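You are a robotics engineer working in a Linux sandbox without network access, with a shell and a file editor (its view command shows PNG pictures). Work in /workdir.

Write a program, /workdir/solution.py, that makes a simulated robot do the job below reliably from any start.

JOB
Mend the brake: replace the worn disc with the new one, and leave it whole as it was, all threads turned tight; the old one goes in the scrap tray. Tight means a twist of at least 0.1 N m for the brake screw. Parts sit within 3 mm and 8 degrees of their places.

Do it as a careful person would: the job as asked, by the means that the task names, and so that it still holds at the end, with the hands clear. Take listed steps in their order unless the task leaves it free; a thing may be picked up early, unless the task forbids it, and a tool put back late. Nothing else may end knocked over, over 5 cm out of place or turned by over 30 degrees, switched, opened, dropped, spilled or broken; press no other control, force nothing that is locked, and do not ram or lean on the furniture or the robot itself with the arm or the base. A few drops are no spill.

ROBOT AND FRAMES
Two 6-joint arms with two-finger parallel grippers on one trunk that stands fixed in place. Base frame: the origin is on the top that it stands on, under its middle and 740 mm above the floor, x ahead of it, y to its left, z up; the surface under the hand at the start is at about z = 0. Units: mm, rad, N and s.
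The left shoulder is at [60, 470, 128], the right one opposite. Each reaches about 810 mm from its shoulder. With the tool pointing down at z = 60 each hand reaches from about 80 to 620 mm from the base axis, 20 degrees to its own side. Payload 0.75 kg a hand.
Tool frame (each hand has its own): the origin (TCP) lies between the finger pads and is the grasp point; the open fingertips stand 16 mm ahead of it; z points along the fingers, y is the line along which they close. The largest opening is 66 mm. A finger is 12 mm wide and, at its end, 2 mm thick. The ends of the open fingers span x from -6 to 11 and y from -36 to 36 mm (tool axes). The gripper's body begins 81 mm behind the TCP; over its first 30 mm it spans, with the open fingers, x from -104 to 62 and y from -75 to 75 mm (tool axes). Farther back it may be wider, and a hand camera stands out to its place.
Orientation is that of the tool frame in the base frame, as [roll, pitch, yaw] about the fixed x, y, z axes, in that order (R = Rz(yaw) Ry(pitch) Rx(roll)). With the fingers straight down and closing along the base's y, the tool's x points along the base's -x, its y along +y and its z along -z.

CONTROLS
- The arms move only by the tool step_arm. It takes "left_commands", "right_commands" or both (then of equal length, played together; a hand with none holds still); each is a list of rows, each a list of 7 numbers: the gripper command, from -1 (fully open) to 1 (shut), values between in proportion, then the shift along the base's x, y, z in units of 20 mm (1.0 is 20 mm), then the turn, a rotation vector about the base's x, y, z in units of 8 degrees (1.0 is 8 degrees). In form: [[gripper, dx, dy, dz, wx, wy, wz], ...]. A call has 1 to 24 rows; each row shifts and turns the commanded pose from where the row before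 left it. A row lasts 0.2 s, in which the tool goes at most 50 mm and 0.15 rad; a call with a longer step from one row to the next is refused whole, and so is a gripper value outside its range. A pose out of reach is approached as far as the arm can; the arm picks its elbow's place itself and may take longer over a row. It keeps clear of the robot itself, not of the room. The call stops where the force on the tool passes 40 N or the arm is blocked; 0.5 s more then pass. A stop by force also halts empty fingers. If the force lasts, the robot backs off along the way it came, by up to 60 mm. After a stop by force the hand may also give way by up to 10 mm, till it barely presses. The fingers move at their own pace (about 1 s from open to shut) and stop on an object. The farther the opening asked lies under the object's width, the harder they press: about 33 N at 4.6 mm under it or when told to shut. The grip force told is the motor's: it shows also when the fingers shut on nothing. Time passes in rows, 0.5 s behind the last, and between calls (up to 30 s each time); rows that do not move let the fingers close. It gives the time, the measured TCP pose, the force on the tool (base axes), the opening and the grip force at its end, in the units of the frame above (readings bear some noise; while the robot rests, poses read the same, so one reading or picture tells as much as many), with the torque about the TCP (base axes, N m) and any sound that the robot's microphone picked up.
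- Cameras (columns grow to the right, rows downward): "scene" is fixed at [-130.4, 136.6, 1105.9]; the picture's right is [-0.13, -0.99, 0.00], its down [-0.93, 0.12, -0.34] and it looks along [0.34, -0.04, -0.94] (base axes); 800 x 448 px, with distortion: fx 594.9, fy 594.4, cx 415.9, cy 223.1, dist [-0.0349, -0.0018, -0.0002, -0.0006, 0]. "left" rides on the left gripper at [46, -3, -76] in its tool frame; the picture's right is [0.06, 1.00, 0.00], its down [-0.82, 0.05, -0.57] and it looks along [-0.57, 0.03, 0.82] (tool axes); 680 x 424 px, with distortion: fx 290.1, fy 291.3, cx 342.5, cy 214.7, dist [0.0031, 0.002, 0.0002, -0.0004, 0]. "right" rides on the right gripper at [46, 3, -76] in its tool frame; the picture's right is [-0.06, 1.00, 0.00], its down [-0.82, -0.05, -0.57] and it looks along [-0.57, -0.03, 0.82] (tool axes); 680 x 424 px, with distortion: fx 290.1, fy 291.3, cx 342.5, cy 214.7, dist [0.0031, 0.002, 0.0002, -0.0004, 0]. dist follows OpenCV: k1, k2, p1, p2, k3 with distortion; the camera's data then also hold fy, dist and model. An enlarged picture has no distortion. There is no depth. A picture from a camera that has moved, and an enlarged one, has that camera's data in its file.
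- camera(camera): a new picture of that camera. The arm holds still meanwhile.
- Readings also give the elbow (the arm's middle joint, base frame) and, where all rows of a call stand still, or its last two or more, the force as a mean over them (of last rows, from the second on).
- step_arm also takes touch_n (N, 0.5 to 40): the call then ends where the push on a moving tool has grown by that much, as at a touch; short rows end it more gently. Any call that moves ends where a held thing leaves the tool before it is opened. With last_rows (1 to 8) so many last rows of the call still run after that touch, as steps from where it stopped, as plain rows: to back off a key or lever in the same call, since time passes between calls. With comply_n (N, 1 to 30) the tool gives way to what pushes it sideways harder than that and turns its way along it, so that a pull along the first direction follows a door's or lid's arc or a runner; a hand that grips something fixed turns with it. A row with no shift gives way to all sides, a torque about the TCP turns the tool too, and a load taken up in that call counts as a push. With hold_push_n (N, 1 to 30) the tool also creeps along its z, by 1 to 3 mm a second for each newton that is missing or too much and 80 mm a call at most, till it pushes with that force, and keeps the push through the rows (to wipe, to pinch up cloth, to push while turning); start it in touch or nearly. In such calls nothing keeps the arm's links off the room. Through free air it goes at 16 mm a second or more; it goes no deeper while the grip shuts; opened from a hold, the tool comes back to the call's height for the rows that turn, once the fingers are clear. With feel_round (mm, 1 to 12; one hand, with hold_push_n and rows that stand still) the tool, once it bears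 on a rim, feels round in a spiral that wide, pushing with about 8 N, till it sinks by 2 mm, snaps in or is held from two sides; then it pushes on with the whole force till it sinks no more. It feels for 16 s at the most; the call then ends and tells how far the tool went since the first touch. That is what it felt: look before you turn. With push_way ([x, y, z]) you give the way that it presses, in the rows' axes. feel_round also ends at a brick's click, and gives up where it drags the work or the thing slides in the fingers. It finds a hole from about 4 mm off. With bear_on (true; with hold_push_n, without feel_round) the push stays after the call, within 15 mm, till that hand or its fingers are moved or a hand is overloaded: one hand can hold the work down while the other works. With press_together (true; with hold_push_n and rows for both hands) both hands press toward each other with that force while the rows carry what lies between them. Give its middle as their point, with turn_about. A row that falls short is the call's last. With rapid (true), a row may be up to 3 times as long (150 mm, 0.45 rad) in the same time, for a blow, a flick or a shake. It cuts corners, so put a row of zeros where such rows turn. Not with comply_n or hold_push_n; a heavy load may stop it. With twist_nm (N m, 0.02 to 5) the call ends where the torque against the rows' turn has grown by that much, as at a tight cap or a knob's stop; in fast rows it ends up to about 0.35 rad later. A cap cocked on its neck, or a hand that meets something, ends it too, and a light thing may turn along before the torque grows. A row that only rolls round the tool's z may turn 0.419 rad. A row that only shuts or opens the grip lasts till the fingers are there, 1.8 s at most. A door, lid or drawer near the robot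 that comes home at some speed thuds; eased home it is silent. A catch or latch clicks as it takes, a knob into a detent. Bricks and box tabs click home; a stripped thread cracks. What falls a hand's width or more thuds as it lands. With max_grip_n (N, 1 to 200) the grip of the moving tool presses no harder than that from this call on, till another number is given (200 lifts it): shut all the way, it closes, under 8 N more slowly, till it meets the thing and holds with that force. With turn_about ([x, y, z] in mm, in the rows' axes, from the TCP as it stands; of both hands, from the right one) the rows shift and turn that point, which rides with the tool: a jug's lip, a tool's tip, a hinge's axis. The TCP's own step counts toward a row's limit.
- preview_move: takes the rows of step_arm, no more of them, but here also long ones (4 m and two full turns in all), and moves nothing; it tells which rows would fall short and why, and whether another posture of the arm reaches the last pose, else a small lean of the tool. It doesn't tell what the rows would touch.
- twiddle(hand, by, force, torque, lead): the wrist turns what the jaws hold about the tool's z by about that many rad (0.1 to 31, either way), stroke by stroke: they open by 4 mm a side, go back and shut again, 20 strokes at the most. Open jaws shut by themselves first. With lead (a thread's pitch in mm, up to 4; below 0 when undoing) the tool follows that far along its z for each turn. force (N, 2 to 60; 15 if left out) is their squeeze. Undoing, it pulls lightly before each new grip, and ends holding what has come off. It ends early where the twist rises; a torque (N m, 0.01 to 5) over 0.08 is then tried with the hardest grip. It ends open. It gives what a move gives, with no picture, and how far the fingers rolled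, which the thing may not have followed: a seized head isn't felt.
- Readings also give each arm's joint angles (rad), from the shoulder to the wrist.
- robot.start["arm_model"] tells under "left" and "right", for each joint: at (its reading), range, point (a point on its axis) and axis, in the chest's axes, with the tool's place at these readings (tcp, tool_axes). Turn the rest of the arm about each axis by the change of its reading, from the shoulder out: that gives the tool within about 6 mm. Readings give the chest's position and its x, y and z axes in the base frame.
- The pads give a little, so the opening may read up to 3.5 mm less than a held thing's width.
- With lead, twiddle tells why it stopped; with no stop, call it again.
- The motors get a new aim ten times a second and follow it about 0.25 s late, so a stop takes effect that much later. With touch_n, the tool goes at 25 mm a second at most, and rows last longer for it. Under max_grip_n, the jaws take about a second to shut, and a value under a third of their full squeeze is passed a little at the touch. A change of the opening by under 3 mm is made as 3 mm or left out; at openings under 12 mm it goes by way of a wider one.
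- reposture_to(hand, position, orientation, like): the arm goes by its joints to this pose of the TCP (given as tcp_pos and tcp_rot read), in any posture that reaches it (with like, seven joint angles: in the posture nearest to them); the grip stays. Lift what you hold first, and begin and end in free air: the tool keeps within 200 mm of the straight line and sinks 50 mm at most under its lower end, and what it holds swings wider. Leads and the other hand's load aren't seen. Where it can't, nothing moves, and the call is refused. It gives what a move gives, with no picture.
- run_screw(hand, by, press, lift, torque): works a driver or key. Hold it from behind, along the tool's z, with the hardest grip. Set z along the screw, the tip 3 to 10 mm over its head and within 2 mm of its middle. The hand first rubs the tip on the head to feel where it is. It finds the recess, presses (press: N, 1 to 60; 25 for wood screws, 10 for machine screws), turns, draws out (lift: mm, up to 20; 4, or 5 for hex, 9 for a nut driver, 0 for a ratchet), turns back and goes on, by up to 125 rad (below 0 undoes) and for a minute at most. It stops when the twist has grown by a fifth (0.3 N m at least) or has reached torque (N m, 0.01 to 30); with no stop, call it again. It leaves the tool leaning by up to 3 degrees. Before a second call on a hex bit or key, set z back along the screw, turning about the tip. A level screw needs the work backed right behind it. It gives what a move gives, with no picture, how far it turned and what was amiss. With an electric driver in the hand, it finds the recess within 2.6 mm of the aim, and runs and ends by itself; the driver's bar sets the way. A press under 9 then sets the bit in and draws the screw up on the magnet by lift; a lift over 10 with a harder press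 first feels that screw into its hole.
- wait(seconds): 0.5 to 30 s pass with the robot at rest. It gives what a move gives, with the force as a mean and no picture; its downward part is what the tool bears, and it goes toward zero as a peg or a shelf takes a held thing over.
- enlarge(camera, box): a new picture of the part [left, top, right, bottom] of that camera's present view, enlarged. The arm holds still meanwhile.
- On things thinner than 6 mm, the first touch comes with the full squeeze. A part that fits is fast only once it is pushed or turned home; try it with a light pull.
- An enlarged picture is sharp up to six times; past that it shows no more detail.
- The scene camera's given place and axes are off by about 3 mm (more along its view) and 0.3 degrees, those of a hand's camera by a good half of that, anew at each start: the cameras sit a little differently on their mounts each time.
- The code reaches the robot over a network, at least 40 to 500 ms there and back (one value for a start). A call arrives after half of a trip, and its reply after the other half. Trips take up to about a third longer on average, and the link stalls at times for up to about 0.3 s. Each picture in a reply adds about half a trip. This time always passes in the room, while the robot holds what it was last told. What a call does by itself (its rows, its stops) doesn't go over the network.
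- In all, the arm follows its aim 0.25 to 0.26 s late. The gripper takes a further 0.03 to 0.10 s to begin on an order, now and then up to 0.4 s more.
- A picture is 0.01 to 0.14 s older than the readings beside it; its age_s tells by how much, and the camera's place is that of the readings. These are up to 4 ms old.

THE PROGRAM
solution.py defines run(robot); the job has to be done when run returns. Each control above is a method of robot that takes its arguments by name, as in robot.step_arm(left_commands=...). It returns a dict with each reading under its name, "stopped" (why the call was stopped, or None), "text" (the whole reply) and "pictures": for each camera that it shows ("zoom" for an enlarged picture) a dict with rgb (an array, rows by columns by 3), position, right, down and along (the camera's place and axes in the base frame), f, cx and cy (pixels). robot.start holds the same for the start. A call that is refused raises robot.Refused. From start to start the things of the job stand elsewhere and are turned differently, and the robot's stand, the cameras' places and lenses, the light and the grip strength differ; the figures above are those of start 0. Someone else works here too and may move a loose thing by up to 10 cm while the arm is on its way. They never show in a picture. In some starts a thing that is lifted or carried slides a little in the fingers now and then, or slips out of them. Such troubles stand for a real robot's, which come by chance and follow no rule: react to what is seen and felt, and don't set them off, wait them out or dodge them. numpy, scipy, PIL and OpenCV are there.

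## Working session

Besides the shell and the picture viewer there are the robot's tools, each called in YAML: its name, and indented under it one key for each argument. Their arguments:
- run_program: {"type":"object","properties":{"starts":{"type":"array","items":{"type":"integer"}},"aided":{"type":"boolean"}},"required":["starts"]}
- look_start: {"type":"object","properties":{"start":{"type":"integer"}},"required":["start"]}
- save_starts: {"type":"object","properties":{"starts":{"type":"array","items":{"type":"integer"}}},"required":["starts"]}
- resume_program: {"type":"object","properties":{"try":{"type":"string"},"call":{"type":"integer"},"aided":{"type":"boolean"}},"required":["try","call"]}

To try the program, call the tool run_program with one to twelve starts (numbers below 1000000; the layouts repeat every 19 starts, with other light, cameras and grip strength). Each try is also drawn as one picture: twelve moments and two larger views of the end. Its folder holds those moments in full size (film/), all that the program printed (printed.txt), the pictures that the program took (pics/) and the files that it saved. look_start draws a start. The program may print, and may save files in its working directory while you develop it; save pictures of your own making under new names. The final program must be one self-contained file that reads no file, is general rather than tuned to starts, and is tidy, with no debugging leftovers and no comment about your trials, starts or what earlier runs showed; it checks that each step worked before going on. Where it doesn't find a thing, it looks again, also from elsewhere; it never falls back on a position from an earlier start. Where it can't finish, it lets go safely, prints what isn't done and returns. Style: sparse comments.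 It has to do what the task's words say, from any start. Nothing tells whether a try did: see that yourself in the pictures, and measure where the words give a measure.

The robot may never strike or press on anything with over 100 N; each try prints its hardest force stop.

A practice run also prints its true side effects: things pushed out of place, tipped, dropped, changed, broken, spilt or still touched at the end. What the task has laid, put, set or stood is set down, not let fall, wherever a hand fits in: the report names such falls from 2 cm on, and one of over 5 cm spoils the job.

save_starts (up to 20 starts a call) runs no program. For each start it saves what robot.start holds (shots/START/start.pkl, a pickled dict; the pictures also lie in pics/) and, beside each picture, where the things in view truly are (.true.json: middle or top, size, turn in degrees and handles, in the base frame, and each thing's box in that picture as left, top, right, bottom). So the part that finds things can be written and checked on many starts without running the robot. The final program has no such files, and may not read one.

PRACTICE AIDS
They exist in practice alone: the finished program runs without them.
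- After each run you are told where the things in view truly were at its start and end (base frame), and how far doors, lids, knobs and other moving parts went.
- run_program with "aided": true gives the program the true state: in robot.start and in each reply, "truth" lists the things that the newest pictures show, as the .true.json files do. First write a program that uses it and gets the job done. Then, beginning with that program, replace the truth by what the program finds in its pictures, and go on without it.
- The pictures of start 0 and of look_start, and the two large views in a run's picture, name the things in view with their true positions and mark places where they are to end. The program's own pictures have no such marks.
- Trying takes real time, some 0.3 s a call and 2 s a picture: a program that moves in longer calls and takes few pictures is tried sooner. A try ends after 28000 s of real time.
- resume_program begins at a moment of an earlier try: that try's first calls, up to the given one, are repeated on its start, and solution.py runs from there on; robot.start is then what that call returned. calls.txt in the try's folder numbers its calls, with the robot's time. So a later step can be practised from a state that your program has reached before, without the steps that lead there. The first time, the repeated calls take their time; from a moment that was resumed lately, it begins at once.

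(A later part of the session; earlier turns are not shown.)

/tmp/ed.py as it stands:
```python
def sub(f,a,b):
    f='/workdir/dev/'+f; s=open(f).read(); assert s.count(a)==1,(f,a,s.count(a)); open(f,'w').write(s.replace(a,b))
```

View /workdir/runs/062_start9/film.png

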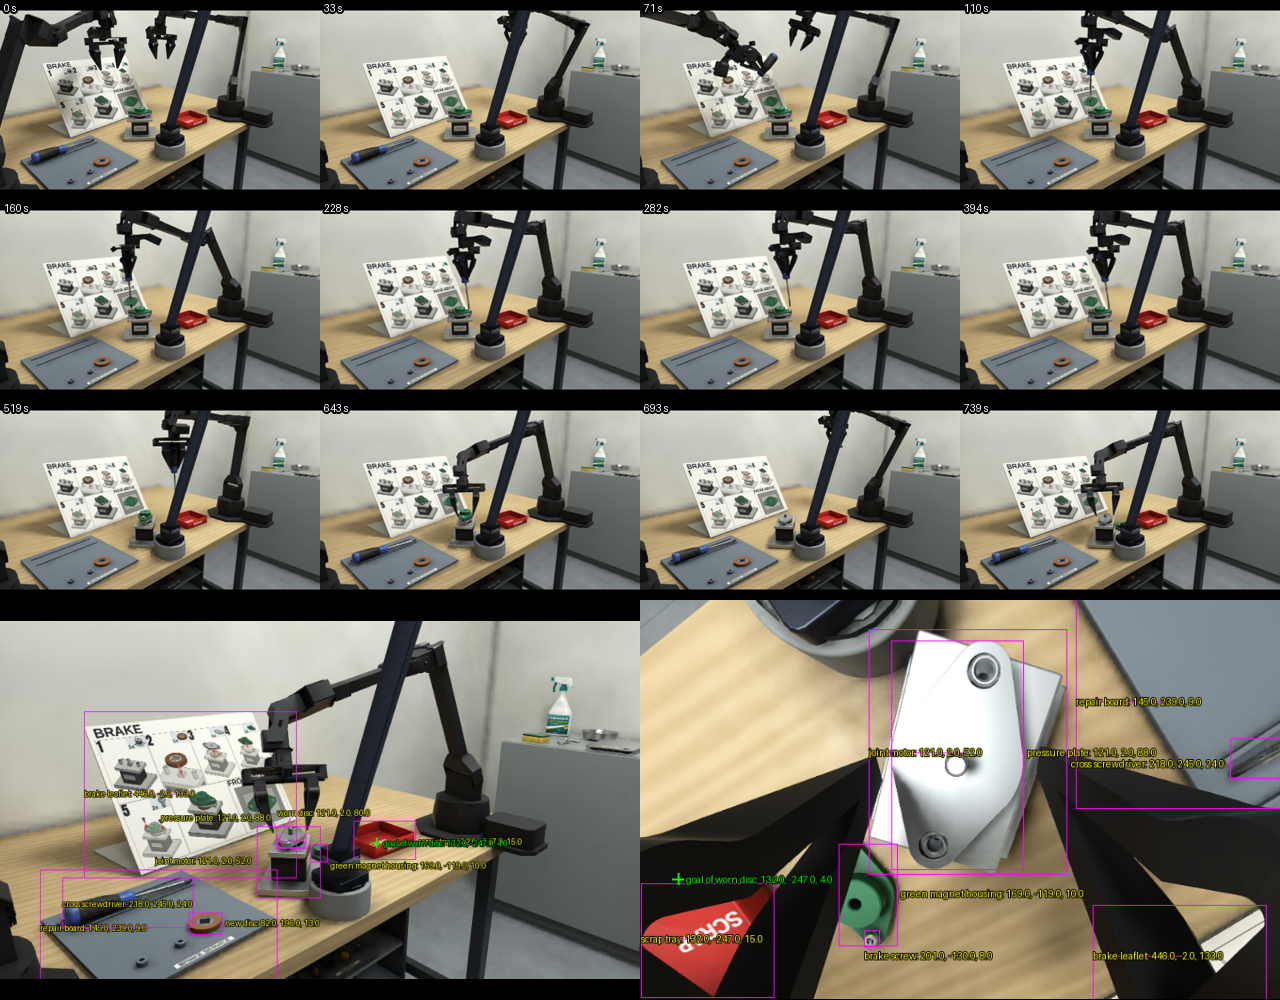

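```bash
cd /workdir; cat runs/062_start2/log.txt | cut -c1-200 | grep -vE "^ +(File|step|~|\^|self\.|arm|raise|return)" | grep -vE "^  fit motor 0.[89]|^  driver 0.9.*roll -?[012] " | head -170
```

```text
  fit motor 0.77 382 [180.61 -60.54  91.82] [-11.05  -1.94   1.82] [ 2.42 -1.53 -1.36]
  fit driver 0.90 163 [214.05 309.05  28.75] [  3.74 -23.99   4.75] [-175.9    13.54   -5.12]
  fit new disc 0.43 81 [ 120.57 -224.06   25.72] [-18.79   6.37  15.72] [-2.84 -4.56  9.46]
  fit tray 0.81 563 [ 135.85 -269.73   29.17] [-0.91 -7.06  4.17] [ 0.04 -0.13 24.45]
  fit new disc 0.99 189 [ 75.31 194.24   8.66] [-2.13  0.42 -1.34] [-0.55 -0.34 13.52]
saved step1 at 25 t 41.7
pick left [0. 0.] 35.0 10.0
  driver 0.94 101 1 [-108.53   -3.33   74.76    5.86   -3.04   69.79] roll 11 w 66.1 47.9
       unsettled [-0.57  0.99 -1.76] [-0.6  -0.27 -0.2 ]
  gripping [-0.57  0.99 -1.76] [-0.6  -0.27 -0.2 ] [ 2.6 -2.3 -2.4]
  driver 1.00 67 7 [-19.02  -6.31 250.3  -17.62  -2.72 135.86] roll -2 w 50.1 73.0
  driver 0.83 166 7 [  3.74   2.91 165.36   3.35   1.32  50.88] roll 3 w 42.0 81.4
  driver 0.70 181 49 [  4.53   1.41 133.53   3.85   0.39  19.04] roll -1 w 42.0 85.2
  taking [-0.75 -0.48 -0.  ] [-0.62 -0.14 -0.16] roll -10
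    held [  2.08   1.   131.61   2.81  -0.04  17.12] roll -12
    held [  3.32   1.19 132.86   2.57  -0.04  18.37] roll -12
    held [  3.63   1.3  132.86   2.57  -0.02  18.37] roll -11
      truth ([170.0, -34.0, 96.0], -55.0, 0)
hover tip [-0.16  0.04  7.93] lean 1.1 115.1 [ -0.97 -19.74  -4.84   5.56  -5.2   -4.27]
   touch [0.27 1.42 0.78] [ 0.5  1.4 12.4]
TURNED tip [1.63 2.3  0.5 ] F [-0.2 -1.1 16.5] tw 0.05 q6 -2.89 w 22.7 True False 120.7
    held [  2.96   0.9  132.86   2.42  -0.09  18.37] roll -12
      truth ([170.0, -34.0, 97.0], -107.0, 0)
hover tip [0.39 0.51 7.31] lean 1.0 125.0 [ -0.97 -19.75  -4.85   5.6   -5.25  -4.27]
   touch [0.21 1.56 0.74] [-0.9 -6.1  8.4]
TURNED tip [2.12 1.93 0.26] F [-0.9 -1.  19. ] tw 0.06 q6 -2.89 w 22.7 True False 130.8
    held [  1.25   0.18 132.86   2.04  -0.23  18.36] roll -11
      truth ([170.0, -34.0, 98.0], 164.0, 0)
hover tip [-0.59  0.56  7.34] lean 1.3 135.1 [ -0.97 -19.74  -4.85   5.68  -5.25  -4.26]
   touch [0.26 1.49 0.68] [-1.2 -3.9 10.5]
TURNED tip [1.9  1.28 0.02] F [ 0.  -2.2 15.5] tw 0.07 q6 -2.89 w 22.7 True False 140.8
    held [  1.45  -0.14 132.86   1.97  -0.27  18.36] roll -11
      truth ([170.0, -34.0, 98.0], 74.0, 0)
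hover tip [ 0.28 -0.77  5.48] lean 1.3 148.4 [ -0.69 -19.54  -6.14   3.18  -0.67   0.42]
   touch [ 0.12 -0.7   2.54] [-1.9 -6.9  8.1]
TURNED tip [-0.56  0.74  3.22] F [-0.4 -2.8 20.7] tw 0.04 q6 -2.89 w 22.7 True False 154.0
    held [ -0.6    0.79 132.3    1.82  -0.12  17.83] roll -12
      truth ([170.0, -34.0, 99.0], 44.0, 0)
hover tip [0.38 0.33 6.31] lean 1.7 159.3 [ -0.49 -20.    -9.05   3.09   0.66  -1.88]
   touch [0.29 2.08 1.08] [-2.5 -5.3  5.3]
TURNED tip [2.17 0.87 0.45] F [ 0.  -2.2 17.5] tw 0.04 q6 -2.89 w 22.4 True False 164.8
RISE [-0.03 -0.06  3.24] 0.75 21 ([169.0, -34.0, 100.0], -16.0, 0) 174.2
    held [ -1.06  -0.21 132.49   1.58  -0.32  18.02] roll -11
    held [ -1.23  -0.13 131.27   1.94  -0.26  16.82] roll -11
      truth ([169.0, -34.0, 100.0], -16.0, 0)
hover tip [-0.13 -0.37  8.12] lean 0.9 183.0 [ -0.57 -26.63  -2.2    0.68  -1.03  -1.65]
   touch [0.3  0.75 2.08] [-2.3 -7.5  5.6]
TURNED tip [11.46  3.35 -5.48] F [ 2.6  6.6 14.1] tw 1.47 q6 -2.84 w 25.8 False False 188.5
  driver 0.95 93 5 [-24.97  -8.17 118.93  -5.91  -0.97   6.25] roll 14 w 25.2 193.1
    held [-29.79  -8.49 130.34  -7.53  -2.17  18.21] roll -25
  fit motor 0.26 163 [189.82 -61.58  90.01] [-1.84 -2.98  0.01] [-0.01  0.01  0.01]
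  fit motor 0.30 185 [190.34 -62.16  90.78] [-1.33 -3.56  0.78] [-2.2  -0.1  -1.41]
      truth ([160.0, -46.0, 100.0], -10.0, 0)
  driver 0.87 61 5 [-27.    -8.13 124.32  -8.47  -1.08  11.55] roll -1 w 25.2 205.1
    held [-26.93  -8.82 131.09 -11.29  -1.29  17.91] roll -25
  driver 0.74 52 7 [-108.46   21.85   99.94    5.69   17.91   91.79] roll 2 w 48.2 212.5
  driver 0.76 62 7 [-113.2    -0.33   43.83    0.78   -0.95   32.92] roll 4 w 38.1 215.6
       unsettled [ 0.59 -1.21  2.35] [ 0.17 -0.41  0.61]
  gripping [ 0.59 -1.21  2.35] [ 0.17 -0.41  0.61] [-1.   2.4 -3.4]
  driver 0.87 120 1 [-114.3     0.45    4.17    0.08    0.03    9.44] roll 6 w 25.8 222.2
  driver 0.95 133 1 [-114.31    0.31    0.94   -0.09    0.04    8.92] roll 3 w 25.8 235.1
  driver 0.82 56 7 [  8.98 -15.87 251.39   5.14 -15.01 136.96] roll -10 w 50.1 243.9
  driver 0.81 67 7 [ -0.51  -6.34 211.72   1.21  -2.01  97.32] roll -2 w 50.1 247.7
       unsettled [-11.17   5.06  -0.42] [-0.21  0.45  1.66]
  driver 0.54 85 49 [ -5.    -6.17 184.21  -1.58   1.47  70.02] roll -2 w 43.1 254.1
TROUBLE undoing the screws the driver is not where it should be 254.1
Traceback (most recent call last):
<run_path>.Failed: the driver is not where it should be
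  driver 0.85 120 1 [-114.07    0.64   -2.41   -0.14   -0.09    8.96] roll 1 w 25.5 281.1
  driver 0.81 57 35 [ 12.48 -12.2  249.49   6.94  -7.45 135.22] roll 4 w 50.1 289.7
  driver 0.79 62 49 [ -0.46  -7.79 217.75   1.32  -4.4  103.32] roll -1 w 50.1 293.4
  driver 0.72 134 49 [  0.8   -2.19 164.47   2.1   -0.27  50.  ] roll -0 w 42.0 297.0
  driver 0.59 146 49 [ -2.43   1.07 135.21   1.     0.18  20.76] roll -1 w 42.0 303.1
       unsettled [-1.02  0.46  0.51] [ 0.7   0.54 -0.11]
  taking [-1.02  0.46  0.51] [ 0.7   0.54 -0.11] roll -32
  driver 0.75 147 49 [  3.93   0.09 132.     3.76   1.16  17.5 ] roll -9 w 41.7 311.9
  taking [ 0.22 -0.46 -0.06] [0.19 0.02 0.17] roll -23
  driver 0.90 73 5 [  3.04  -1.19 132.14   2.36   0.27  17.65] roll 3 w 26.3 317.0
    held [  3.04  -1.19 132.14   2.36   0.27  17.65] roll -25
  fit motor 0.32 164 [215.26 -47.01  60.02] [ 23.59  11.59 -29.98] [-3.47  2.9   0.02]
RISE [-0.07 -0.06  4.09] 0.94 30 ([160.0, -46.0, 100.0], -10.0, 0) 330.6
  driver 0.89 166 3 [  3.85  -0.67 133.08   2.06   0.37  18.6 ] roll -1 w 26.3 344.6
    held [  3.85  -0.68 133.08   2.06   0.36  18.6 ] roll -25
  fit motor 0.40 193 [173.76 -37.15  72.39] [-17.9   21.45 -17.61] [-3.31 -1.06 -0.27]
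  driver 0.87 111 1 [  3.62  -0.64 131.53   2.53   0.38  17.04] roll -0 w 26.3 347.3
    held [  3.69  -0.64 131.53   2.54   0.38  17.04] roll -24
  fit motor 0.33 228 [193.36 -54.76  89.96] [ 1.7   3.84 -0.04] [-0.04  0.07 -0.05]
  fit motor 0.34 232 [193.51 -54.17  95.53] [1.85 4.43 5.53] [0.71 0.48 0.  ]
      truth ([160.0, -46.0, 100.0], -10.0, 0)
       unsettled [ 0.44 -0.01 -0.02] [-0.36  0.12  0.12]
hover tip [-0.44  0.01  8.02] lean 2.4 352.8 [  1.47 -26.46  -6.63   4.47   4.95   3.52]
   touch [-1.1  -0.36  4.52] [-1.4 -7.8 10.8]
    held [  3.37  -0.71 131.     2.64   0.42  16.51] roll -25
  fit motor 0.68 428 [192.98 -62.96  90.05] [ 1.32 -4.36  0.05] [ 0.26 -0.09  0.03]
      truth ([160.0, -46.0, 100.0], -10.0, 0)
hover tip [-0.4   0.2   7.65] lean 1.4 357.5 [  1.41 -28.79  -6.28   4.81   1.49   1.85]
   touch [1.19 1.68 1.47] [-0.7 -6.7  3.7]
TURNED tip [ 4.66  4.38 -4.85] F [-0.7 -3.3 10.2] tw 0.47 q6 -2.88 w 24.9 False False 363.0
    held [ -0.3   -0.91 131.02   3.39  -0.3   16.58] roll -25
      truth ([160.0, -46.0, 100.0], -10.0, 0)
hover tip [-0.14 -0.49  9.11] lean 1.7 368.4 [  1.44 -28.36  -4.95   5.19   0.42   2.34]
   touch [-0.75 -0.76 -1.45] [-1.7 -8.1  0.3]
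TROUBLE undoing the screws stopped in row 13 (right hand): the force on the tool passed its limit at 40 N (the readings are from after the stop); the commanded pose is now the measured one 372.5
Traceback (most recent call last):
<run_path>.Failed: stopped in row 13 (right hand): the force on the tool passed its limit at 40 N (the readings are from after the stop); the commanded pose is now the measured one
  fit motor 0.31 176 [217.58 -54.77  64.46] [ 25.92   3.83 -25.54] [-3.19 -2.76  1.55]
RISE [-0.05 -0.09  3.92] 0.82 23 ([160.0, -46.0, 100.0], -14.0, 0) 387.9
    held [  0.54  -0.81 131.08   3.48  -0.33  16.62] roll -24
  fit motor 0.35 177 [169.25 -38.43  84.85] [-22.41  20.17  -5.15] [-0.82 -1.64  0.29]
  fit motor 0.61 316 [153.76 -20.82  78.8 ] [-37.9   37.77 -11.2 ] [-1.74  0.35  0.32]
    held [ -0.13  -0.84 131.03   3.45  -0.32  16.58] roll -25
  fit motor 0.32 228 [193.27 -55.63  89.98] [ 1.61  2.97 -0.02] [ 0.03  0.12 -0.17]
  fit motor 0.35 248 [194.26 -56.38  90.19] [2.59 2.21 0.19] [ 1.08 -0.64 -0.16]
  fit motor 0.79 438 [177.01 -68.83  92.67] [-14.65 -10.23   2.67] [ 0.64 -1.68 -0.23]
      truth ([160.0, -46.0, 100.0], -14.0, 0)
hover tip [ 0.02 -0.58  6.28] lean 2.2 407.6 [  0.09 -15.66 -18.79   2.96   5.41   2.27]
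   touch [-0.96 -0.32  0.7 ] [-1.2 -4.4  5.7]
TURNED tip [ 3.3   0.83 -2.51] F [ 0.9 -0.3 13.1] tw 0.50 q6 -2.88 w 24.9 True False 413.1
  driver 0.88 156 3 [ -1.73   1.   128.02   0.33  -0.14  13.54] roll 1 w 24.4 419.8
    held [ -0.54   1.01 131.03  -0.64  -0.14  16.53] roll -25
  driver 0.82 84 1 [  0.03   1.26 129.78  -0.14  -0.12  15.28] roll 1 w 24.4 421.3
    held [  0.43   1.31 131.    -0.56  -0.14  16.51] roll -26
  fit motor 0.32 279 [194.47 -55.33  90.1 ] [2.81 3.27 0.1 ] [-0.22  0.01 -0.09]
  fit motor 0.40 303 [192.55 -55.88  88.05] [ 0.89  2.72 -1.95] [-3.2   0.08 -0.05]
      truth ([215.0, -86.0, 96.0], -36.0, 0)
hover tip [-0.34 -0.    7.27] lean 0.7 423.0 [  0.33 -16.21 -20.37   1.52   5.5   -0.38]
   touch [-2.74  1.66 -1.57] [-1.8 -3.9  3.6]
    held [  0.17   1.21 131.01  -0.61  -0.13  16.52] roll -27
      truth ([215.0, -86.0, 96.0], -36.0, 0)
hover tip [0.25 0.1  7.01] lean 0.8 430.1 [ -0.33 -16.92 -18.96   0.87  -0.4   -0.71]
   touch [ 1.49  2.19 -1.62] [ 0.8 -1.   5.2]
TURNED tip [ 2.56  1.11 -1.94] F [-0.9 -1.5 16. ] tw 0.07 q6 -2.88 w 24.4 True False 435.7
    held [  0.04   1.22 131.    -0.67  -0.12  16.51] roll -26
      truth ([215.0, -86.0, 97.0], -99.0, 0)
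hover tip [ 0.5  -0.17  8.18] lean 0.8 442.5 [ -0.2  -17.12 -16.59   1.24   1.58  -0.79]
   touch [ 0.74 -0.03 -0.13] [-2.  -6.3  4.2]
TURNED tip [0.68 0.14 0.73] F [-0.1 -0.7 22.1] tw 0.06 q6 -2.89 w 24.4 True False 448.1
    held [ -0.32   1.23 131.    -0.73  -0.12  16.51] roll -26
      truth ([215.0, -86.0, 98.0], -130.0, 0)
hover tip [-0.48  0.56  8.48] lean 0.7 454.9 [ -0.4  -17.23 -11.3   -0.76   2.28   0.3 ]
   touch [-0.51  0.08  0.15] [-2.2 -5.2  7.4]
TURNED tip [ 2.81  1.89 -2.02] F [-1.1 -2.  13.6] tw 0.07 q6 -2.89 w 24.1 True False 460.5
  driver 0.88 86 1 [ -0.69   1.16 128.5    0.08  -0.1   14.01] roll 0 w 24.1 464.8
    held [  0.05   1.28 131.01  -0.79  -0.12  16.52] roll -26
      truth ([215.0, -86.0, 98.0], 169.0, 0)
hover tip [ 0.08 -1.09  6.3 ] lean 0.7 468.9 [ -0.48 -17.17 -11.28  -0.2    2.5    0.25]
   touch [ 1.12 -1.75  0.13] [-1.  -3.9  8.8]
TURNED tip [-0.36 -1.64  0.79] F [-0.4  0.9 19.5] tw 0.03 q6 -2.89 w 24.1 True False 474.4
    held [ -0.53   1.26 131.02  -0.83  -0.13  16.53] roll -26
      truth ([215.0, -86.0, 99.0], 139.0, 0)
hover tip [ 0.53 -0.19  7.4 ] lean 0.4 481.5 [ -0.88 -18.66 -15.31   0.86   1.86  -3.99]
   touch [ 1.38 -0.16  0.28] [-2.8 -6.9  5. ]
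TURNED tip [ 0.5  -1.58  0.71] F [-0.7 -0.6 20.3] tw 0.12 q6 -2.89 w 24.1 True False 487.0
  fit motor 0.29 141 [212.57 -67.52  97.92] [20.9  -8.92  7.92] [-0.54  1.35  0.16]
  fit motor 0.39 195 [227.65 -69.66  68.94] [ 35.99 -11.06 -21.06] [ 3.32 -3.28  1.74]
TROUBLE undoing the screws the motor is not where it was 495.9
Traceback (most recent call last):
<run_path>.Failed: the motor is not where it was
  fit motor 0.32 178 [215.28 -65.04  87.34] [23.62 -6.45 -2.66] [0.87 0.45 0.47]
RISE [0.2  0.09 3.73] 0.88 29 ([214.0, -86.0, 100.0], 108.0, 0) 509.3
    held [ -1.57   1.34 131.01  -1.05  -0.11  16.52] roll -24
  fit motor 0.31 198 [177.59 -35.8   88.35] [-14.07  22.8   -1.65] [-1.01 -0.7  -0.1 ]
  fit motor 0.42 263 [170.   -24.66  88.65] [-21.66  33.93  -1.35] [-0.99 -1.69 -0.4 ]
TROUBLE undoing the screws the motor is not where it was 520.8
Traceback (most recent call last):
<run_path>.Failed: the motor is not where it was
```

View /workdir/runs/062_start2/film.png

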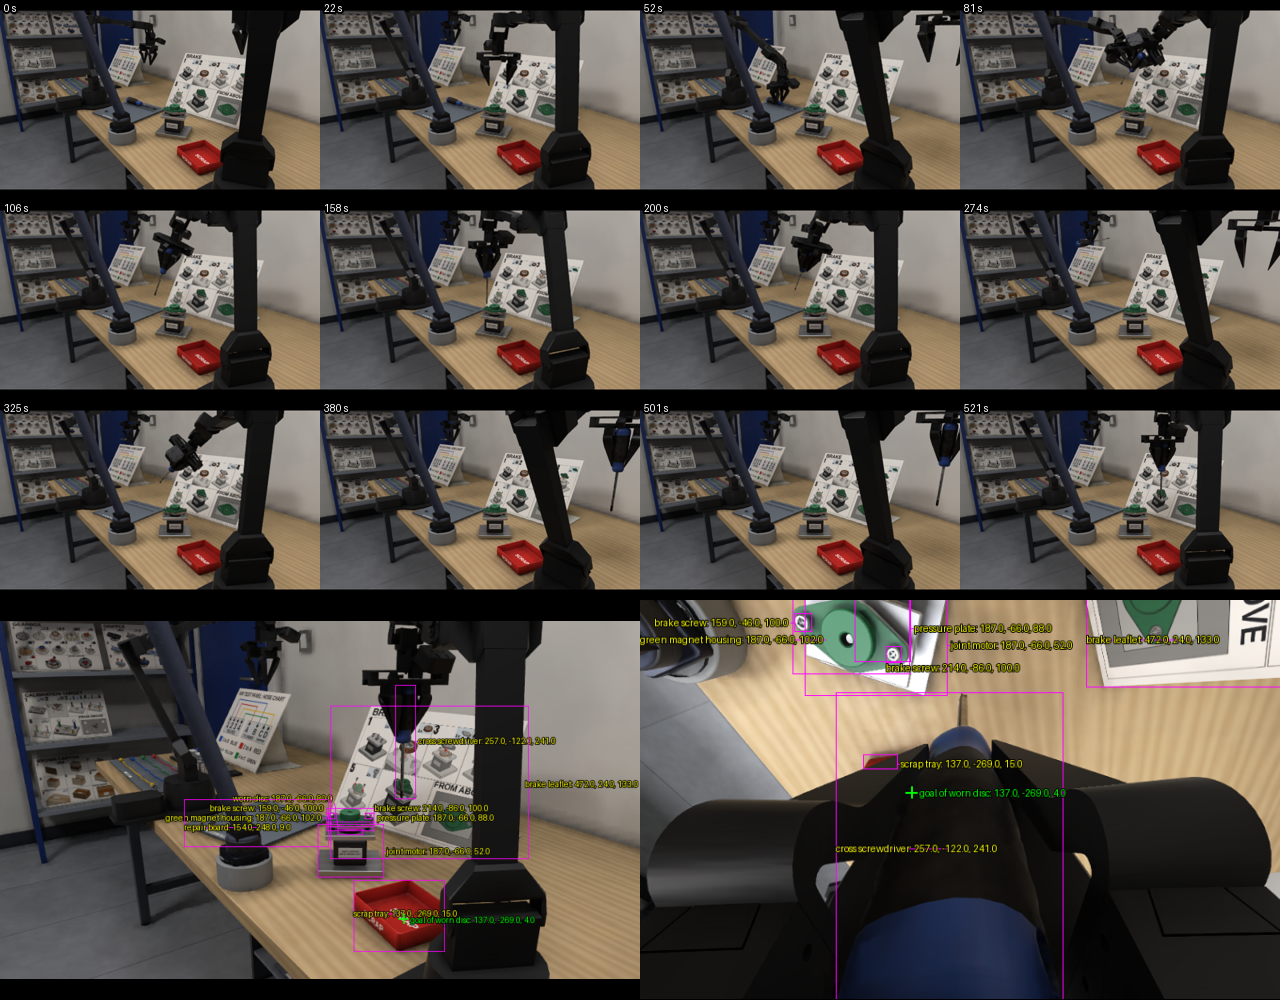

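```bash
cd /workdir; wc -l dev/*.py; cat mk.sh; ls /tmp/ed.py; ls runs | tail -20
```

```text
   352 dev/arm.py
   135 dev/bench.py
    45 dev/dbg.py
    81 dev/dv.py
   133 dev/job.py
    97 dev/job0.py
    10 dev/lay.py
    98 dev/mock.py
   120 dev/models.py
    13 dev/mont.py
    18 dev/note.py
   264 dev/parts.py
    65 dev/screw.py
   308 dev/screws.py
     9 dev/t1.py
    13 dev/t10.py
    38 dev/t11.py
     9 dev/t12.py
    15 dev/t13.py
    22 dev/t14.py
    13 dev/t15.py
    12 dev/t16.py
    27 dev/t17.py
    20 dev/t18.py
     9 dev/t19.py
    33 dev/t2.py
    34 dev/t20.py
    11 dev/t21.py
    25 dev/t22.py
    15 dev/t23.py
    14 dev/t24.py
    20 dev/t25.py
     8 dev/t26.py
    40 dev/t27.py
    11 dev/t28.py
    20 dev/t29.py
    10 dev/t3.py
    24 dev/t30.py
    11 dev/t31.py
    17 dev/t32.py
    15 dev/t33.py
    23 dev/t34.py
    32 dev/t35.py
    50 dev/t36.py
    22 dev/t37.py
    14 dev/t4.py
    30 dev/t5.py
    36 dev/t6.py
    17 dev/t7.py
    13 dev/t8.py
     8 dev/t9.py
   416 dev/v_core.py
    30 dev/x1.py
    13 dev/x10.py
    33 dev/x11.py
    21 dev/x12.py
    29 dev/x13.py
    21 dev/x14.py
    17 dev/x15.py
    67 dev/x16.py
    34 dev/x16a.py
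    37 dev/x17.py
    22 dev/x17a.py
    27 dev/x18.py
    66 dev/x19.py
    36 dev/x2.py
    16 dev/x20.py
    25 dev/x21.py
    42 dev/x22.py
    17 dev/x23.py
    32 dev/x24.py
    20 dev/x25.py
     9 dev/x26.py
     9 dev/x27.py
    33 dev/x3.py
    26 dev/x4.py
    25 dev/x5.py
    51 dev/x6.py
    28 dev/x7.py
    28 dev/x8.py
    21 dev/x9.py
    46 dev/x_lib.py
  3776 total
#!/bin/sh
# usage: mk.sh "prelude" files...
pre="$1"; shift
cd /workdir/dev; (cat v_core.py arm.py note.py models.py dbg.py; echo "$pre"; cat "$@") > ../solution.py; cd /tmp; python -c "import sys; sys.path.insert(0,'/workdir'); sys.dont_write_bytecode=True; import solution"
/tmp/ed.py
050_start18
051_start15
051_start18
051_start9
052_start9
053_start9
054_start9
055_start9
056_start9
057_start9
058_start9
059_start9
060_start9
061_start9
062_start0
062_start12
062_start13
062_start2
062_start6
062_start9
```

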